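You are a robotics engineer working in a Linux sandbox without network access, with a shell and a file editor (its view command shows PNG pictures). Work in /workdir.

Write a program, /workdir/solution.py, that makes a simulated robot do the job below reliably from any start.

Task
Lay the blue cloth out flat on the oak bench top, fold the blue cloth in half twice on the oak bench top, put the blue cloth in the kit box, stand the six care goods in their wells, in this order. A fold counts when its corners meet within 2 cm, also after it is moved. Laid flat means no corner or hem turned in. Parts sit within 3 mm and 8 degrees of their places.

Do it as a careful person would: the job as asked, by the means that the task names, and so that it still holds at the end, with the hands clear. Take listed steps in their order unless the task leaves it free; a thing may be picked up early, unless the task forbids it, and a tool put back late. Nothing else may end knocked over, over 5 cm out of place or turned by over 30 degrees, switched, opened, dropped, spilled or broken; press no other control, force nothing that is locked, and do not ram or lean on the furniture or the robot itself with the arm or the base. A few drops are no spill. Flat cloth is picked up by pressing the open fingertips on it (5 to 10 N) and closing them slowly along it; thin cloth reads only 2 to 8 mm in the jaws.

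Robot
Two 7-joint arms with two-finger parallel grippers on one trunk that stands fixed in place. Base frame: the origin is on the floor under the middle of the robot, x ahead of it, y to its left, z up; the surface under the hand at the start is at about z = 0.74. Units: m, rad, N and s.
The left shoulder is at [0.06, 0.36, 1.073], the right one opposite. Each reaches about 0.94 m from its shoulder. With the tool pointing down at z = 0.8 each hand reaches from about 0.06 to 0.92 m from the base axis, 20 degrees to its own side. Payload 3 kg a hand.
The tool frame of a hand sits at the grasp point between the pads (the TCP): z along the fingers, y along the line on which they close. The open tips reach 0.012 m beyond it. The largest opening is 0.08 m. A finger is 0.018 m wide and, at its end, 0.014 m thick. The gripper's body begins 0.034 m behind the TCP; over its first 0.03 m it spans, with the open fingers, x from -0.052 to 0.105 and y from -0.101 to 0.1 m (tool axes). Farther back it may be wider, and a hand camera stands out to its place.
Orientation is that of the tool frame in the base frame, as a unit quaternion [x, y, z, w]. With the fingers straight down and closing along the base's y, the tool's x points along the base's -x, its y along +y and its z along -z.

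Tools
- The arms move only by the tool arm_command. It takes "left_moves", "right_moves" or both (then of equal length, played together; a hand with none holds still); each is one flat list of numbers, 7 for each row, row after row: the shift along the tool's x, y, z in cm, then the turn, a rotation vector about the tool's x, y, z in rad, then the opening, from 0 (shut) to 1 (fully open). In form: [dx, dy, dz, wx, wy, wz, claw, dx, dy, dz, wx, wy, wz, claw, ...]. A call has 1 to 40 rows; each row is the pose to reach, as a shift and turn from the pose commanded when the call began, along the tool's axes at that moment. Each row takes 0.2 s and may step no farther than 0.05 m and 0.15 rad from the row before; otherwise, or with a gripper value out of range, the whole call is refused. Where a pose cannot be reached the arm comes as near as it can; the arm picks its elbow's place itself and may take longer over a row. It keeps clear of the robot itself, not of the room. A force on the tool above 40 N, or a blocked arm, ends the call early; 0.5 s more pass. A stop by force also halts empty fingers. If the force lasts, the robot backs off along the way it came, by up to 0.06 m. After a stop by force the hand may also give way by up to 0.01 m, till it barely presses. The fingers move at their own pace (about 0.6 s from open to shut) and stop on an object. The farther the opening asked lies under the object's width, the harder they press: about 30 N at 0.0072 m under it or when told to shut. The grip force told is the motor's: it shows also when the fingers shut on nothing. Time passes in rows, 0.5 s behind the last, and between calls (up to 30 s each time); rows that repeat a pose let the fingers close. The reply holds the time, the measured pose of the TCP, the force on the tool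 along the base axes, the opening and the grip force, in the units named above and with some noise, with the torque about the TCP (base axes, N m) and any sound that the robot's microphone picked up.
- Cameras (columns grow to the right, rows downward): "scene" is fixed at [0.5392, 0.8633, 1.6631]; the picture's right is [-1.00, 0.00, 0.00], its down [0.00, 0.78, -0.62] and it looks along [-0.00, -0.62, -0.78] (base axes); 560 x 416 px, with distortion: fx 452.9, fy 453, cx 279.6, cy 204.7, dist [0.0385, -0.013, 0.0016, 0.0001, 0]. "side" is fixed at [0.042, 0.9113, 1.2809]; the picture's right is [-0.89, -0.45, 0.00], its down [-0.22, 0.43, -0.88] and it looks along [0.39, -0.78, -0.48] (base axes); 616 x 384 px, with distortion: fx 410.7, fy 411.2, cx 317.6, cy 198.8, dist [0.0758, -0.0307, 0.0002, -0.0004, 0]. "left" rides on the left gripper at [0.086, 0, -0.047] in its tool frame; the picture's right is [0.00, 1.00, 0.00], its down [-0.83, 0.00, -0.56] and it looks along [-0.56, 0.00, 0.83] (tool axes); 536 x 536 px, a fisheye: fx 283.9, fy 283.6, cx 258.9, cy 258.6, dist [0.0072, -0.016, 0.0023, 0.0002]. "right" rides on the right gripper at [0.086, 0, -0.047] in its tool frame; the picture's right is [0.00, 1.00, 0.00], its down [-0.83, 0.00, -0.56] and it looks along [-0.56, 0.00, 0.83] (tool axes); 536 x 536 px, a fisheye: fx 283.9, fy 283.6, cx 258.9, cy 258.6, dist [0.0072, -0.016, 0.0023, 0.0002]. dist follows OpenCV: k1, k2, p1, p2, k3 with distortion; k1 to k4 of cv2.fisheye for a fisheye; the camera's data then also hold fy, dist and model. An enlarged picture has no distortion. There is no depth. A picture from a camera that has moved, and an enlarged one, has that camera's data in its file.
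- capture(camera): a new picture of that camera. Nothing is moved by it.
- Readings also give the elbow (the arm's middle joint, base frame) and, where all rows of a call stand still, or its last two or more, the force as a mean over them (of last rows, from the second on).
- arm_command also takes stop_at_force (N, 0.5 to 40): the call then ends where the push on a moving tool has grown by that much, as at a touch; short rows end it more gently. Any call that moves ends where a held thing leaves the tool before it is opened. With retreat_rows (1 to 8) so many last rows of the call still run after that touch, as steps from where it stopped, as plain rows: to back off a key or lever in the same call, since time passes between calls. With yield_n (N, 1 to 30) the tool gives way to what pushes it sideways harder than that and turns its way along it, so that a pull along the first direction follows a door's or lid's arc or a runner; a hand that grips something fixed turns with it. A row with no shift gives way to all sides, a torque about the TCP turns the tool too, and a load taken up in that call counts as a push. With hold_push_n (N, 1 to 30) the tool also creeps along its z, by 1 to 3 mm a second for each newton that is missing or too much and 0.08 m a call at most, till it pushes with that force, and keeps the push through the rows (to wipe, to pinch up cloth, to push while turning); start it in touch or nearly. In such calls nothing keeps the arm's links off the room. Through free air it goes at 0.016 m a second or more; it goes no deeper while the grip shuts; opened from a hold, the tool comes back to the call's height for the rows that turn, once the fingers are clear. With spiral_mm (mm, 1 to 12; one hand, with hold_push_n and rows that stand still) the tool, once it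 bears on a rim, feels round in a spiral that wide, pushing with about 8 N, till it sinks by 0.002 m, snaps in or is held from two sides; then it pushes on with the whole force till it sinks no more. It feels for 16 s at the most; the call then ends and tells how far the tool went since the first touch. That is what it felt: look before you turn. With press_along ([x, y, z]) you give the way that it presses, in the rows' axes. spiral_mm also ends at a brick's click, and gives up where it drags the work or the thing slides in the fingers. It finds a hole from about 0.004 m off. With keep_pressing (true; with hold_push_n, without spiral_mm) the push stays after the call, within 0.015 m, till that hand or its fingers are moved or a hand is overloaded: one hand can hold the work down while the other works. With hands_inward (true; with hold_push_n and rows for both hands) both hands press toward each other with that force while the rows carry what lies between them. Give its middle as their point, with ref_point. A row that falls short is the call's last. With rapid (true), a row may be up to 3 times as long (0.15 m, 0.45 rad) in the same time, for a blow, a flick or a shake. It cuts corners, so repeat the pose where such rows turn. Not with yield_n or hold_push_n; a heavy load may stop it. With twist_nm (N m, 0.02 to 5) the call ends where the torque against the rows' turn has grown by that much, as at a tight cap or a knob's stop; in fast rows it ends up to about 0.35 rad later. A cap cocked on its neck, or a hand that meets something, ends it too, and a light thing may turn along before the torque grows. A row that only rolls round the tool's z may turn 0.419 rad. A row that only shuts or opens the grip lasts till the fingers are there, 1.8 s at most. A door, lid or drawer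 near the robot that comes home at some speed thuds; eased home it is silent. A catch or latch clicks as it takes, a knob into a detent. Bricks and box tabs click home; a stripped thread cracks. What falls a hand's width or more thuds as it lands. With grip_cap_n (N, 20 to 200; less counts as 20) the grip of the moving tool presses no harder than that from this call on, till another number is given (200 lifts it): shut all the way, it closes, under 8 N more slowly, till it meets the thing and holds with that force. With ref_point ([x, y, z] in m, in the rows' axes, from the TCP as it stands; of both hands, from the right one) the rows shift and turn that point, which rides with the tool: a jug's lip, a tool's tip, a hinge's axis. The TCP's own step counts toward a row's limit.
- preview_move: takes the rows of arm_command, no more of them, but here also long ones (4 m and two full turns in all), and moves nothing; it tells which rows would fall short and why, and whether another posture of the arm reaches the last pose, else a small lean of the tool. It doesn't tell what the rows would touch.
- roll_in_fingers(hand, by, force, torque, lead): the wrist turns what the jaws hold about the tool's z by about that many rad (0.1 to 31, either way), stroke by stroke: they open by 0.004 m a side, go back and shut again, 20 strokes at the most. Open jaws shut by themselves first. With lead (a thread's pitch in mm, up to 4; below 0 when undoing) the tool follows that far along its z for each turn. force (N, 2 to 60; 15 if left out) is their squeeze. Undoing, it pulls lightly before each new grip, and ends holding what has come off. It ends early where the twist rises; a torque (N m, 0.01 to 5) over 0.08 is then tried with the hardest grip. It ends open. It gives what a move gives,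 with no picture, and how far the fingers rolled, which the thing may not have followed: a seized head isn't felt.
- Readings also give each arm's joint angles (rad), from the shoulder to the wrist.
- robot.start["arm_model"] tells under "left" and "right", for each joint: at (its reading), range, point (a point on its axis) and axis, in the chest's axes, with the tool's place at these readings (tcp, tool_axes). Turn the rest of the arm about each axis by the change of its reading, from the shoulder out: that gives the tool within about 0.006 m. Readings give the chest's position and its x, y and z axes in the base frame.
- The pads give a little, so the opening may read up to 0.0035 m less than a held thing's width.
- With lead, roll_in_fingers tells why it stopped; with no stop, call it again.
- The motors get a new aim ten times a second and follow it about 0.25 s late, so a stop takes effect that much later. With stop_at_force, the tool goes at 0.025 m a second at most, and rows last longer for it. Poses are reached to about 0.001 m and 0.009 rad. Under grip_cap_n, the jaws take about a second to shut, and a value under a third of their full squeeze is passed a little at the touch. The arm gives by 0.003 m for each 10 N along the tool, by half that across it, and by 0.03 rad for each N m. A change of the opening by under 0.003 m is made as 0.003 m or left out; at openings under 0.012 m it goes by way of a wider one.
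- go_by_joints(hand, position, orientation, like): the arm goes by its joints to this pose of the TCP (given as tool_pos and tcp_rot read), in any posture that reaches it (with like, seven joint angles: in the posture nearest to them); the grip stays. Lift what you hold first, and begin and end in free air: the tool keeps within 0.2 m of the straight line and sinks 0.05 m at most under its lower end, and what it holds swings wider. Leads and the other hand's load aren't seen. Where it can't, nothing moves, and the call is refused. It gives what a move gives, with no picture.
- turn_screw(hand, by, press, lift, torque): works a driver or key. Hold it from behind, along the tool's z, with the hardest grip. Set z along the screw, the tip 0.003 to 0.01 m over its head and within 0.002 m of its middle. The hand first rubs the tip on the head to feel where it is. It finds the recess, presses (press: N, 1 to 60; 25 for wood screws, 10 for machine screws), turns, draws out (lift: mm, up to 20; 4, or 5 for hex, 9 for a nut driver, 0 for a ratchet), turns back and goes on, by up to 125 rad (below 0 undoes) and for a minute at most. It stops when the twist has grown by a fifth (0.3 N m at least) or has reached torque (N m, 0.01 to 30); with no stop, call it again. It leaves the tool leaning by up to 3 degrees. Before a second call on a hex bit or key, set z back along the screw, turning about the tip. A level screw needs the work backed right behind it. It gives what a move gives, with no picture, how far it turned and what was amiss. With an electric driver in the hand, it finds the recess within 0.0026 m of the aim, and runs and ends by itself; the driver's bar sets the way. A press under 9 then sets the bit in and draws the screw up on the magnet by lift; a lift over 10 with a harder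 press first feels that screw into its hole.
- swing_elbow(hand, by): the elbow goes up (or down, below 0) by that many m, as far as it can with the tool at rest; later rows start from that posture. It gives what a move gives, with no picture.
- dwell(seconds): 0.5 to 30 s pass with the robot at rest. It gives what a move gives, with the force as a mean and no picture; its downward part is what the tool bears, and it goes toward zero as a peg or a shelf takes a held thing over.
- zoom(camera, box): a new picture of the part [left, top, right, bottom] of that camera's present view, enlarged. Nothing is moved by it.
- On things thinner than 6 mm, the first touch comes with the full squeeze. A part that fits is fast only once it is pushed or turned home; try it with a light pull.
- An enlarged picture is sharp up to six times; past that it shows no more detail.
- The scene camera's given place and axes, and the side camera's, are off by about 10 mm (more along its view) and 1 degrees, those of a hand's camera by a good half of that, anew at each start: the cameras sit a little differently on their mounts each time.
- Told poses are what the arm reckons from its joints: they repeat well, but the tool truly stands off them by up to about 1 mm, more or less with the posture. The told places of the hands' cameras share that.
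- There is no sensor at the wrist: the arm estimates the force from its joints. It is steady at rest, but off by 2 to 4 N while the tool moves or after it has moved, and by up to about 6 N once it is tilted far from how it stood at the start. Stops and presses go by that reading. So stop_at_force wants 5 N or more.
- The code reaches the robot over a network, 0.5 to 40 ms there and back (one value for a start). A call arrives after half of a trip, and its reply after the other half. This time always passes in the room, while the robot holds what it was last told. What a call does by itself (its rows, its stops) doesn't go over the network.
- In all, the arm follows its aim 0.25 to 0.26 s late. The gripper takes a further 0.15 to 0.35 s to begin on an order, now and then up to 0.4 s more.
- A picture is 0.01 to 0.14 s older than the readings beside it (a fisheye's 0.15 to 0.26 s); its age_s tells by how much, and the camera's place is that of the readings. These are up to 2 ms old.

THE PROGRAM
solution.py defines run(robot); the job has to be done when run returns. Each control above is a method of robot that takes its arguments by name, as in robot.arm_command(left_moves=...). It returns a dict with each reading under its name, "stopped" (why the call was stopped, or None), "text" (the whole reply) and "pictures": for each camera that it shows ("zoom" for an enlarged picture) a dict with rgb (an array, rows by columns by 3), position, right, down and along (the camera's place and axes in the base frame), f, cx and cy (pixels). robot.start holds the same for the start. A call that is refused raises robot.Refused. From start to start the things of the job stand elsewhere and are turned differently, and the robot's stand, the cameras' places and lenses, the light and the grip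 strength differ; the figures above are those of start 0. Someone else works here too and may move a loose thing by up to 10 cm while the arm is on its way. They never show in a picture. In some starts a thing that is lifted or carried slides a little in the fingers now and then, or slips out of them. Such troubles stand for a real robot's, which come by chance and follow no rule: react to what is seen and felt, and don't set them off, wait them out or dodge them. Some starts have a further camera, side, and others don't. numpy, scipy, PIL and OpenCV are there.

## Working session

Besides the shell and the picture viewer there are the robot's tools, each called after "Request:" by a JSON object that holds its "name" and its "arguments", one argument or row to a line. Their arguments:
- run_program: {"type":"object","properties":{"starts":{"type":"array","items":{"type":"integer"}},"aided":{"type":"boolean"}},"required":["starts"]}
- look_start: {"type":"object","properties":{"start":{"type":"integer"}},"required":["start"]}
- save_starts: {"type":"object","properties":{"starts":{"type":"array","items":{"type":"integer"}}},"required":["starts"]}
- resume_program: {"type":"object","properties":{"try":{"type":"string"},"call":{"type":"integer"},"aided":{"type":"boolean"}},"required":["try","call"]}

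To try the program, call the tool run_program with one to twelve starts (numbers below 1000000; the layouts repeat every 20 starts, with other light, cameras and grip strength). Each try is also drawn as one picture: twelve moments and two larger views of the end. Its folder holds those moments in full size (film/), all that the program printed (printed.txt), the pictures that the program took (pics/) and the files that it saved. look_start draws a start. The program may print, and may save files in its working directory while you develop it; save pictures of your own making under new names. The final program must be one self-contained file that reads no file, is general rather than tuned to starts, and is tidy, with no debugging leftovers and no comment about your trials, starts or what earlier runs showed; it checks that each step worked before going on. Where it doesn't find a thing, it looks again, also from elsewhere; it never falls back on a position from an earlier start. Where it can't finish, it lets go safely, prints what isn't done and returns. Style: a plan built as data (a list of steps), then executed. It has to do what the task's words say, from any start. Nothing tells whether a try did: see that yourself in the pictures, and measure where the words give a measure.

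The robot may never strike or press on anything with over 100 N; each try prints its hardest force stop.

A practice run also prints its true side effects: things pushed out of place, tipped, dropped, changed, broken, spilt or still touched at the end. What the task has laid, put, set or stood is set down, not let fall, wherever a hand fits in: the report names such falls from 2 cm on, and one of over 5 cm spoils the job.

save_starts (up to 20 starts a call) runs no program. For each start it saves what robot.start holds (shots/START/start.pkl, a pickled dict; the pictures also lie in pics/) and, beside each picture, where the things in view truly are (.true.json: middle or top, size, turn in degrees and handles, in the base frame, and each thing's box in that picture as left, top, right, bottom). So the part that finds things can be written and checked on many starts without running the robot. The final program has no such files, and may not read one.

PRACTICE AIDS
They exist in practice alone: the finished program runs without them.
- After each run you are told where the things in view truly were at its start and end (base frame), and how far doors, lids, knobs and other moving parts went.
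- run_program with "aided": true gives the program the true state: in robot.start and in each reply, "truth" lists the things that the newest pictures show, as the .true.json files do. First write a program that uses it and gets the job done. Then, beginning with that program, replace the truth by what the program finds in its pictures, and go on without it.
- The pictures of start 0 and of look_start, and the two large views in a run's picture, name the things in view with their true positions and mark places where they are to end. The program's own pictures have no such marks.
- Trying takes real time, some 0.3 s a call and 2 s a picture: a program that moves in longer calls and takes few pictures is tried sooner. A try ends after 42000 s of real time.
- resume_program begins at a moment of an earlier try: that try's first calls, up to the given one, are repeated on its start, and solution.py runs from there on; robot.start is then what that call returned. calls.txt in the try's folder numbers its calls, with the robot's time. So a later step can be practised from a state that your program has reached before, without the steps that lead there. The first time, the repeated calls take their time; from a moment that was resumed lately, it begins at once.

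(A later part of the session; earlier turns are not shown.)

```bash
cd /workdir && cat src/e_room.py src/f_goods.py
```

```text
# ---------------------------------------------------------------- what is where

BAY_FROM_WELLS = 0.145          # from the middle of the wells to the middle of the cloth's compartment
BAY_SIDE = 0.182
BOX_TOP_Z = 0.766


class Room:
    """The bench, the box, the goods and the bystanders, as last seen."""

    def __init__(self, arms):
        self.arms = arms
        self.edges = None           # near x, far x, right y, left y
        self.wells = {}             # good -> place of its well
        self.bay = None             # middle of the cloth's compartment
        self.goods = {}             # good -> place
        self.seated = set()
        self.bystanders = np.zeros((0, 4))
        self.work = None            # middle of the square on which the cloth is worked

    def survey(self):
        """Looks over the bench with both hands, and calibrates their cameras on its edges."""
        arms = self.arms
        views = {h: [arms.look(h)] for h in HANDS}
        for x, y, yaw, height in ((0.54, 0.30, 0.0, 0.42), (0.62, 0.24, np.pi / 2, 0.29), (0.53, 0.26, np.pi, 0.39)):
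            arms.travel({h: view_pose(h, (x, y * SIDE[h]), -SIDE[h] * yaw, height) for h in HANDS}, rest=1)
            for h in HANDS:
                views[h].append(arms.look(h))
        arms.mount, self.edges = calibrate(views)
        arms.walls = (self.edges[1] + 0.005, self.edges[2] - 0.005)
        views = views["left"] + views["right"]
        self.measure_box(self.find_box(views[4:]))
        self.look_for_goods(views)
        self.bystanders = self.find_bystanders(views)
        left_of_box = self.bay[1] + BAY_SIDE / 2 + 0.055 + CLOTH_SIDE / 2
        self.work = np.array([max(self.edges[0] + 0.04 + CLOTH_SIDE / 2, 0.55), max(left_of_box, 0.08)])

    def look_down(self, xy, yaw, height, lean=0.3):
        """A picture of the right hand's camera from over this place."""
        self.arms.reach(view_pose("right", xy, yaw, height, lean), within=0.06, rest=1)
        return self.arms.look("right")

    def find_box(self, views):
        """Roughly where the wells are, in these views or else in closer ones."""
        closer = (self.look_down((self.edges[0] + x, y), 0.0, 0.27) for y in (-0.4, -0.2, 0.0) for x in (0.2, 0.35))
        for view in chain(views, closer):
            wells = find_wells(view, self.edges[[0, 2]], self.edges[[1, 3]], 0.001)
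            if len(wells) >= 4:
                return np.median(wells[:, :2], axis=0)
        raise Trouble("the wells are not in view")

    def measure_box(self, around):
        """Looks at the wells from several sides, which also refines the right camera's mount."""
        arms, views, sightings = self.arms, [], []
        arms.park_left()
        for yaw, back in ((np.pi, 0.0), (np.pi / 2, 0.0), (0.0, 0.0), (0.0, 0.07), (np.pi / 4, 0.02), (2.3, 0.04)):
            arms.reach(pitched(around - back * unit(yaw), 0.91, yaw, 0), within=0.06, rest=1)
            view = arms.look("right")
            wells = find_wells(view, around - 0.22, around + 0.22)
            if len(wells) == len(GOODS):
                around = wells[:, :2].mean(0)
                views.append(view)
                sightings.append(wells)
            if len(views) == 4:
                break
        if len(views) < 3:
            raise Trouble("the six wells were not seen from several sides")
        arms.mount["right"], places = refine_mount(views, sightings, arms.mount["right"])
        self.wells = dict(zip(sorted(GOODS, key=lambda good: good.width), places))
        across = np.linalg.svd(places - places.mean(0))[2][1]
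        bays = places.mean(0) + BAY_FROM_WELLS * np.array([across, -across])
        colours = sum(warmth(view.sample(view.colour, at_height(bays[None], BENCH_Z))[0]) for view in views)
        self.bay = bays[np.argmin(colours)]

    def find_bystanders(self, views, grain=0.005):
        """Posts round whatever hides the oak from every view, besides the cloth, the box and the goods."""
        low, high = self.edges[[0, 2]] + 0.02, self.edges[[1, 3]] - 0.02
        plans = np.array([view.plan(low, high, BENCH_Z, grain) for view in views])
        oak = (warmth(plans) > 0.12) & (warmth(plans) < 0.42)
        blue = (warmth(plans) < -0.12) & (plans[..., 1] > plans[..., 0])
        disc = cv2.getStructuringElement(cv2.MORPH_ELLIPSE, (9, 9))
        cloth = cv2.dilate((~oak.any(0) & (blue.sum(0) > 1)).astype(np.uint8), disc)
        hidden = cv2.morphologyEx((~oak.any(0) & (cloth == 0)).astype(np.uint8), cv2.MORPH_OPEN, disc)
        known = np.array([self.bay, self.wells_middle(), *self.goods.values()])
        rims = [rim[::2] for rim, _ in outlines(hidden, low, grain) if norm(rim.mean(0) - known).min() > 0.08]
        return np.array([[*xy, 0.006, BENCH_Z + 0.10] for rim in rims for xy in rim]).reshape(-1, 4)

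    def wells_middle(self):
        return np.mean(list(self.wells.values()), axis=0)

    def box_heading(self):
        return heading(self.wells_middle() - self.bay)

    def follow_box(self, view, least=1):
        """Moves the box, as remembered, onto the empty wells in this view. Returns how far, or None if too few show."""
        seen = find_wells(view, self.wells_middle() - 0.2, self.wells_middle() + 0.2)
        empty = [good for good in GOODS if good not in self.seated]
        known = np.array([self.wells[good] for good in empty]).reshape(-1, 2)
        alike = np.abs(seen[:, 2:] - [good.width + WELL_PLAY for good in empty]) < 0.003
        options = []
        for (i, k), turn in product(np.argwhere(alike), np.arange(-0.6, 0.61, 0.02)):
            moved = turned(known - known[k], turn) + seen[i, :2]
            near = alike * np.maximum(0.005 - norm(seen[:, None, :2] - moved), 0)
            change = 0.01 * norm(moved - known).mean() + 0.005 * abs(turn)
            options.append((near.sum() - change, turn, np.argwhere(near > 0).tolist()))
        _, turn, pairs = max(options, default=(0, 0, []))
        if len(pairs) < least:
            return None
        now, before = (places[index, :2] for places, index in zip((seen, known), np.transpose(pairs)))

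        def follow(xy):
            return turned(xy - before.mean(0), turn) + now.mean(0)

        self.bay = follow(self.bay)
        self.wells = {good: follow(xy) for good, xy in self.wells.items()}
        self.wells.update({empty[k]: seen[i, :2] for i, k in pairs})
        self.goods.update({good: self.wells[good] for good in self.seated})
        return norm(now - before).max()

    def look_at_box(self):
        """Finds the box again while its wells are empty."""
        for yaw, height in ((np.pi / 2, 0.26), (0.0, 0.36), (np.pi, 0.36)):
            if self.follow_box(self.look_down(self.wells_middle(), yaw, height), least=4) is not None:
                return
        raise Trouble("the box is not to be seen")

    def look_for_goods(self, views, goods=GOODS):
        """Updates the places of the goods that these views show; returns those that they don't."""
        found = {good: find_good(views, good, self.edges) for good in goods}
        self.goods.update({good: xy for good, xy in found.items() if xy is not None})
        return [good for good, xy in found.items() if xy is None]

    def overview(self, good):
        """Looks for the loose goods from high up, and from elsewhere too, until this one has been seen."""
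        near, (_, y) = self.edges[0], self.wells_middle()
        last = self.goods.get(good, self.bay)
        self.arms.park_left()
        for xy, yaw, height in (((max(near + 0.22, 0.5), y + 0.05), 0.0, 0.37), ((near + 0.25, y + 0.3), 0.0, 0.37),
                                (last - [0.08, 0], 0.0, 0.26), ((near + 0.15, y + 0.1), np.pi / 2, 0.37),
                                (last + [0, 0.08], np.pi / 2, 0.26), ((near + 0.3, y - 0.05), np.pi, 0.37)):
            view = self.look_down(xy, yaw, height, 0.4)
            if good not in self.look_for_goods([view], [g for g in GOODS if g not in self.seated]):
                return
        raise Trouble(f"the {good.name} is not to be seen")

    def beyond_box(self, xy):
        """How far outside the box's rim that is; below 0 inside."""
        along, across = turned(xy - self.bay, -self.box_heading())
        return max(abs(across), -along, along - 0.11) - 0.097

    def by_box(self, xy):
        """Whether a fallen good there may rest on the box, or lean on it."""
        return self.beyond_box(xy) < 0.03

    def floors_at(self, xy):
        """The heights on which a good may stand about there."""
        in_bay = (xy - self.bay) @ unit(self.box_heading()) < BAY_SIDE / 2
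        inside = [BENCH_Z + 0.005, BENCH_Z + 0.012] if in_bay else [WELL_FLOOR_Z, INSERT_Z]
        return [BENCH_Z] * int(self.beyond_box(xy) > -0.008) + inside * int(self.beyond_box(xy) < 0.003)

    def floor_under(self, good, point):
        """The height down to which the fingers may go at this point on the axis of a fallen good."""
        posts = self.posts(but=good)
        tops = posts[(norm(posts[:, :2] - point[:2]) < 0.015) & (posts[:, 3] < point[2] + 0.004), 3]
        seen = point[2] - good.width / 2 + 0.002
        raised = self.by_box(point[:2]) and seen > tops.max(initial=BENCH_Z) + 0.005
        return seen if raised else tops.max(initial=BENCH_Z)

    def posts(self, but=None):
        """Everything that stands on the bench, as upright posts."""
        rows = [[*xy, good.width / 2, BENCH_Z + good.height + 0.004 * (good in self.seated)]
                for good, xy in self.goods.items() if good != but]
        for u, v in product(np.arange(-0.09, 0.201, 0.01), np.arange(-0.09, 0.091, 0.01)):
            rim = max(-u, abs(v), u - 0.11) > 0.085
            if rim or u > 0.085:
                rows.append([*(self.bay + turned((u, v), self.box_heading())), 0.006, BOX_TOP_Z if rim else INSERT_Z])
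        return np.concatenate([rows, self.bystanders])

    def clearance(self, pose, but=None):
        posts = self.posts(but)
        return clearance(pose, posts[norm(posts[:, :2] - xy_of(pose)) < 0.16], self.arms.walls)

    def goods_clearance(self, pose):
        posts = self.posts()
        return clearance(pose, posts[posts[:, 3] > BOX_TOP_Z], self.arms.walls)

    def in_cloths_way(self, xy):
        """Whether a good there would stand on the work square, or between it and the box."""
        return xy[1] > self.work[1] - 0.26 or (abs(xy[0] - self.bay[0]) < 0.12 and xy[1] > self.bay[1] - 0.09)


# ---------------------------------------------------------------- handling the goods

HOVER_Z = 0.88
GENTLY = 0.025                  # m a row, with a good in the fingers
PITCHES = (0, -0.1, -0.2, -0.32, -0.45, -0.56, 0.15, 0.3, 0.45, 0.56)
YAWS = np.arange(-2.5, 2.51, 0.2)       # from the middle of the wrist's range

# span: of the good between the fingers; height: of the TCP over the floor; across: from the yaw to a lying good's axis
Hold = namedtuple("Hold", "good span height pitch across", defaults=(None,))


def standing_holds(good):
    """On the body, yet high enough for the fingertips to clear the box."""
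    return [Hold(good, good.width, max(0.035, good.height - 0.030) + 0.007 * abs(pitch), pitch) for pitch in PITCHES]


def lying_holds(good):
    """By the sides, or by the ends."""
    return [Hold(good, good.height if quarter % 2 else good.width, max(good.width / 2, 0.0145) + 0.004 * abs(pitch),
                 pitch, quarter * np.pi / 2)
            for quarter, pitch in product(range(4), (0, -0.2, 0.2, -0.4, 0.35, -0.55, 0.45, -0.7))]


def raising_holds(good):
    """A slanting hold on a lying good, and the same hold once the good stands: the hand leans as far as it can."""
    height = min(good.width / 2 + 0.009, 0.025)
    lying = np.arctan2(0.034, 0.052) + np.arcsin((height - 0.0015) / np.hypot(0.034, 0.052))
    upright = np.pi / 2 - lying - 0.05
    from_foot = max(0.105 * np.sin(upright) - 0.034 * np.cos(upright) + 0.003, 0.035)
    return Hold(good, good.width, height, -lying, 0.0), Hold(good, good.width, from_foot, upright)


def pose_for(hold, xy, floor, yaw):
    yaw = wrap(yaw, middle_yaw("right", xy))
    return pitched(xy, floor + hold.height, yaw, hold.pitch, min(hold.span + 0.016, FULL_GAP))


def comes_down_to(pose):
    return in_reach("right", pose) and in_reach("right", pose._replace(z=CLEAR_Z))


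class Goods:
    """Picks the care goods up with the right hand and sets them down again."""

    def __init__(self, arms, room):
        self.arms, self.room = arms, room
        self.hold = None            # how the last good was gripped
        self.missed = []            # the poses in which a grip has failed since then

    def misses_like(self, pose):
        return sum(norm(np.subtract(pose, other)[:6] * [12, 12, 0, 0.5, 1, 1]) < 0.17 for other in self.missed)

    def best_pose(self, options, xy, floor, axis=UP):
        """Of these holds and yaws for a good at xy, the roomiest and plainest: its pose, the hold and the room."""
        middle, posts = middle_yaw("right", xy), self.room.posts(but=options[0][0].good)
        posts = posts[(norm(posts[:, :2] - xy) < 0.16) & (np.abs(posts[:, 3] - floor) > 0.001)]
        rated = []
        for hold, yaw in options:
            pose = pose_for(hold, xy, floor, yaw)
            if comes_down_to(pose):
                free = clearance(pose, posts, self.arms.walls)
                cost = (0.012 * abs(hold.pitch) + 0.001 * abs(pose.yaw - middle + 0.6) + 0.2 * hold.span
                        + 0.004 * self.misses_like(pose) + 0.015 * np.abs(turned(axis[:2], -yaw)).min())
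                rated.append((min(free, 0.012) - cost - (free < 0.001), pose, hold, free))
        if not rated:
            raise Trouble(f"no pose reaches the {options[0][0].good.name}")
        return max(rated, key=lambda option: option[0])[1:]

    def any_yaw(self, holds, xy, floor):
        return self.best_pose(list(product(holds, middle_yaw("right", xy) + YAWS)), xy, floor)

    def sight_pose(self, pose):
        """A hovering pose, as the given one is turned, with the camera as nearly over it as can be."""
        hover = pose._replace(z=HOVER_Z)
        ahead = 0.13 * np.tan(max(pitch_of(pose) - 0.1, 0.0))
        offset = rotation_of(hover).apply(CAMERA_ON_TOOL)[:2] + ahead * unit(pose.yaw)
        for share in (1.0, 0.7, 0.4):
            moved = shifted(hover, -share * offset)
            if in_reach("right", moved) and clearance(moved, self.room.bystanders, self.arms.walls) > 0.015:
                return moved
        return hover

    def find(self, good):
        """Looks at the good from close by, aslant and from above, and tells how it stands or lies."""
        arms, room = self.arms, self.room
        for _ in range(3):
            room.overview(good)
            pose, *_ = self.any_yaw(standing_holds(good), room.goods[good], max(room.floors_at(room.goods[good])))
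            arms.reach(pose._replace(z=CLEAR_Z), rest=1)
            aslant = arms.look("right")
            unseen = room.look_for_goods([aslant], [good])
            xy = room.goods[good]
            if not unseen and norm(xy - xy_of(pose)) < 0.03:
                arms.go({"right": [self.sight_pose(shifted(pose, xy - xy_of(pose)))]}, rest=1)
                placement = locate([aslant, arms.look("right")], good, xy, room.floors_at(xy), room.by_box(xy))
                if placement.fit > 0.3:
                    room.goods[good] = middle_of_good(good, placement)[:2]
                    return placement
            self.missed.append(pose)
        raise Trouble(f"the {good.name} was not where it had been seen")

    def hover_over(self, good, placement, pose):
        """Brings the open fingers just over the good; returns the pose, moved to where the good is seen from there."""
        arms = self.arms
        ends = placement.foot[2] + np.array([0, good.height]) * placement.axis[2]
        over = pose._replace(z=ends.max() + good.width / 2 * norm(placement.axis[:2]) + TIP + 0.014)
        if abs(pose.yaw - arms.pose("right").yaw) > 0.6:
            arms.reach(over, rest=1)
        else:
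            arms.go({"right": arms.route("right", over)[1:]}, rest=1)
        seen = fit_level([Silhouette(arms.look("right"), good, middle_of_good(good, placement))], placement)
        along, across = turned((seen.foot - placement.foot)[:2], -pose.yaw)
        sure = 1.0 if stands(placement) else 0.5
        if seen.fit < 0.6 * sure * placement.fit or np.hypot(along * sure, across) > 0.01:
            raise Trouble(f"the {good.name} was not where it had been seen")
        return shifted(pose, turned((0.7 * along * sure ** 2, 0.7 * across), pose.yaw))

    def grip(self, placement, pose, hold):
        arms = self.arms
        self.missed.append(pose)
        pose = self.hover_over(hold.good, placement, pose)
        if stands(placement):
            arms.go({"right": [pose]}, step=0.012, rest=1)
        elif self.lower(pose, arms.pose("right").z) > max(0.006, 0.4 * hold.good.width):
            raise Trouble(f"the fingers do not fit round the {hold.good.name}")
        else:
            arms.move({"right": [pose._replace(z=max(pose.z, arms.pose("right").z + 0.002))]})
        arms.set_gap(["right"], 0.0)
        self.hold = hold
        self.check_hold()
        self.missed = []
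        arms.go({"right": [arms.pose("right")._replace(z=CLEAR_Z)]}, step=GENTLY)
        self.check_hold()

    def pick(self, good, placement):
        """Picks the good up as it stands or lies; one that leans, by its sides and nearer its upper end."""
        middle, slope = middle_of_good(good, placement), placement.axis[2]
        if stands(placement):
            pose, hold, free = self.any_yaw(standing_holds(good), middle[:2], placement.foot[2])
        else:
            point = middle + 0.3 * good.height * slope * placement.axis
            holds = [hold for hold in lying_holds(good) if abs(slope) < 0.2 or hold.span == good.width]
            options = [(hold, heading(placement.axis) - hold.across + askew) for hold in holds
                       for askew in ((0, -0.2, 0.2, -0.4, 0.4) if hold.span == good.width else (0,))]
            pose, hold, free = self.best_pose(options, point[:2], self.room.floor_under(good, point), placement.axis)
        if free < (0.001 if stands(placement) else -0.004):
            raise Trouble(f"there is no room round the {good.name}")
        self.grip(placement, pose, hold)

    def is_holding(self):
        arms = self.arms
        return self.hold and arms.asked_gap["right"] == 0 and -0.007 < arms.gap("right") - self.hold.span < 0.004

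    def check_hold(self):
        if not self.is_holding():
            raise Trouble(f"the {self.hold.good.name} is not in the fingers")

    def lower(self, pose, from_z):
        """Lowers the hand towards the pose until something touches; returns how high above the pose that was."""
        arms = self.arms
        arms.go({"right": [pose._replace(z=from_z)]}, step=GENTLY, rest=1)
        arms.go({"right": [pose._replace(z=from_z)]})
        arms.move({"right": [pose._replace(z=pose.z - 0.001)]}, step=0.0025, rest=1, stop_at_force=6)
        return arms.pose("right").z - pose.z

    def release(self):
        arms, hold = self.arms, self.hold
        pose = arms.pose("right")._replace(gap=min(hold.span + 0.016, FULL_GAP))
        if self.room.clearance(pose, but=hold.good) < 0.003:
            pose = pose._replace(gap=hold.span + 0.009)
        arms.set_gap(["right"], pose.gap)
        arms.go({"right": [pose._replace(z=pose.z + 0.04)]}, step=0.015)
        arms.go({"right": [pose._replace(z=CLEAR_Z)]})
        self.room.goods[hold.good] = xy_of(pose)

    def set_down(self, pose):
        """Carries the held good there, lowers it onto the bench and lets go."""
        pose = pose._replace(z=pose.z - 0.002, gap=0.0)
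        self.arms.reach(pose._replace(z=CLEAR_Z), step=GENTLY)
        self.check_hold()
        if self.lower(pose, pose.z + 0.04) > 0.008:
            self.lower(pose, self.arms.pose("right").z + 0.002)
        self.check_hold()
        self.release()

    def set_aside(self):
        """Sets the held good down beside the box, out of the cloth's way."""
        room = self.room
        spots = np.array(list(product(np.arange(room.edges[0] + 0.05, room.edges[1] - 0.12, 0.01),
                                      np.arange(room.edges[2] + 0.13, room.bay[1] + 0.02, 0.01))))
        xy = self.freest(spots[(norm(spots - room.bay) > 0.15) & (np.abs(norm(spots - SHOULDER["right"][:2]) - 0.55) < 0.19)])
        self.set_down(self.any_yaw([self.hold], xy, BENCH_Z)[0])

    def freest(self, spots):
        """Of these spots, one with room round it."""
        room = self.room
        if not len(spots):
            raise Trouble("there is no free spot in reach")
        posts = room.posts(but=self.hold.good)
        free = (norm(spots[:, None] - posts[:, :2]) - posts[:, 2] + 0.04 * (posts[:, 3] <= BOX_TOP_Z)).min(1)
        return spots[np.argmax(np.minimum(free, 0.10) + 0.3 * np.minimum(spots[:, 0] - room.edges[0], 0.10)
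                               + 0.1 * np.minimum(norm(spots - room.bay), 0.22)
                               - 0.02 * norm(spots - room.wells[self.hold.good]))]

    def set_in_the_open(self, yaws):
        """Sets the held good down left of the box, far out, where the hand can lean most; yaws are from the way out."""
        room, shoulder = self.room, SHOULDER["right"][:2]
        for radius in (0.76, 0.72, 0.68, 0.62, 0.55):
            spots = [xy for xy in shoulder + radius * unit(np.arange(0.3, 0.95, 0.05)).T
                     if room.edges[0] + 0.1 < xy[0] < room.edges[1] - 0.15 and xy[1] > room.bay[1]
                     and room.beyond_box(xy) > 0.12]
            if spots:
                xy = self.freest(np.array(spots))
                options = [(self.hold, yaw) for yaw in heading(xy - shoulder) + np.array(yaws)
                           if comes_down_to(pose_for(self.hold, xy, BENCH_Z, yaw))]
                if options:
                    return self.set_down(self.best_pose(options[:2], xy, BENCH_Z)[0])
        raise Trouble("there is no free spot in reach")

    def raise_up(self, good, placement):
        """Stands a fallen good up; if it does not lie right for that, only lays it down so that it does."""
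        lying, upright = raising_holds(good)
        xy = (placement.foot + upright.height * placement.axis)[:2]
        pose = pose_for(lying, xy, BENCH_Z, heading(placement.axis))
        outward = unit(heading(xy - SHOULDER["right"][:2]))
        if (not self.room.by_box(xy) and placement.axis[:2] @ outward < -0.5 and comes_down_to(pose)
                and self.room.clearance(pose, but=good) > 0.001 and self.misses_like(pose) < 2):
            self.grip(placement, pose, lying)
            self.hold = upright
            self.set_in_the_open((0, -0.4, 0.4))
        else:
            self.pick(good, placement)
            self.set_in_the_open([np.pi + turn - self.hold.across for turn in (-0.5, -0.65, -0.15)])

    def aim_at_well(self, good):
        """Looks at the well and at the good in the fingers; returns the pose that seats the good."""
        arms, room = self.arms, self.room
        for attempt in range(4):
            pose = self.any_yaw([self.hold], room.wells[good], WELL_FLOOR_Z)[0]._replace(gap=0.0)
            arms.reach(self.sight_pose(pose)._replace(z=CLEAR_Z + 0.08 * (attempt % 2)), step=GENTLY, rest=1)
            self.check_hold()
            view, foot = arms.look("right"), arms.pose("right")[:3] - self.hold.height * UP
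            moved, held = room.follow_box(view), fit_slide(view, good, foot)
            if held.fit < 0.55:
                raise Trouble(f"the {good.name} has shifted in the fingers")
            if moved is not None and moved < 0.01 and attempt % 2 == 0:
                return shifted(pose, room.wells[good] - xy_of(pose), max(foot[2] - held.foot[2] - 0.003, 0.0))
        raise Trouble(f"the well of the {good.name} is not to be seen")

    def seat(self, good):
        """Stands the held good in its well, feeling for it if the foot meets the rim."""
        arms = self.arms
        pose = self.aim_at_well(good)
        if self.room.clearance(pose._replace(gap=good.width + 0.009), but=good) < 0.0005:
            raise Trouble(f"there is no room round the well of the {good.name}")
        arms.go({"right": [pose._replace(z=CLEAR_Z)]}, step=GENTLY)
        bottom = pose.z - 0.001
        self.lower(pose._replace(z=bottom), bottom + INSERT_Z - WELL_FLOOR_Z + 0.026)
        for attempt in range(5):
            self.check_hold()
            here = arms.pose("right")
            if here.z - bottom < 0.009:
                self.release()
                self.room.seated.add(good)
                return
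            if here.z - bottom < 0.024 and attempt % 2 == 0:
                down = rotation_of(here).inv().apply(-UP)
                arms.move({"right": [here]}, rest=1, hold_push_n=10, spiral_mm=4, press_along=[float(v) for v in down])
            else:
                self.lower(here._replace(z=bottom), here.z + 0.002)
        raise Trouble(f"the {good.name} did not go into its well")

    def clear_away(self, good):
        """Sets the good aside if it is in the cloth's way."""
        room = self.room
        if good not in room.goods or self.hold and self.hold.good == good:
            room.overview(good)
        if room.in_cloths_way(room.goods[good]):
            self.pick(good, self.find(good))
            self.set_aside()

    def stand_in_well(self, good):
        room = self.room
        for _ in range(5):
            if good in room.seated:
                return
            placement = self.find(good)
            if not stands(placement):
                self.raise_up(good, placement)
            elif norm(room.goods[good] - room.wells[good]) < 0.007 and placement.foot[2] < INSERT_Z - 0.008:
                room.seated.add(good)
            else:
                self.pick(good, placement)
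                return self.seat(good)
        raise Trouble(f"the {good.name} does not stay upright")

    def check_all(self):
        """Looks into the box once more, from two sides: no well may be empty and no good elsewhere."""
        room = self.room
        middle = room.wells_middle()
        views = [room.look_down(middle + [shift, 0], 0.0, 0.28) for shift in (0.03, -0.11)]
        empty = [find_wells(view, middle - 0.12, middle + 0.12)[:, :2] for view in views]
        for good, well in room.wells.items():
            xy = find_good(views, good, room.edges)
            if all((norm(wells - well) < 0.006).any() for wells in empty) or xy is not None and norm(xy - well) > 0.04:
                room.seated.discard(good)
        if len(room.seated) < len(GOODS):
            raise Trouble("not every good stands in its well")

    def let_go(self):
        """Rises, and sets what the fingers hold down on the bench: beside the box, else wherever the hand is."""
        arms = self.arms
        if arms.asked_gap["right"] == 0 and arms.pose("right").z < 0.81 and self.missed:
            arms.set_gap(["right"], self.missed[-1].gap)
        arms.move({"right": [arms.pose("right")._replace(z=max(arms.pose("right").z, CLEAR_Z))]}, step=GENTLY)
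        for put_down in (self.set_aside, self.set_down_here):
            if self.hold and arms.asked_gap["right"] == 0 and arms.gap("right") > 0.005:
                with suppress(Trouble):
                    put_down()

    def set_down_here(self):
        self.lower(self.arms.pose("right")._replace(z=BENCH_Z + self.hold.height), CLEAR_Z)
        self.release()
```

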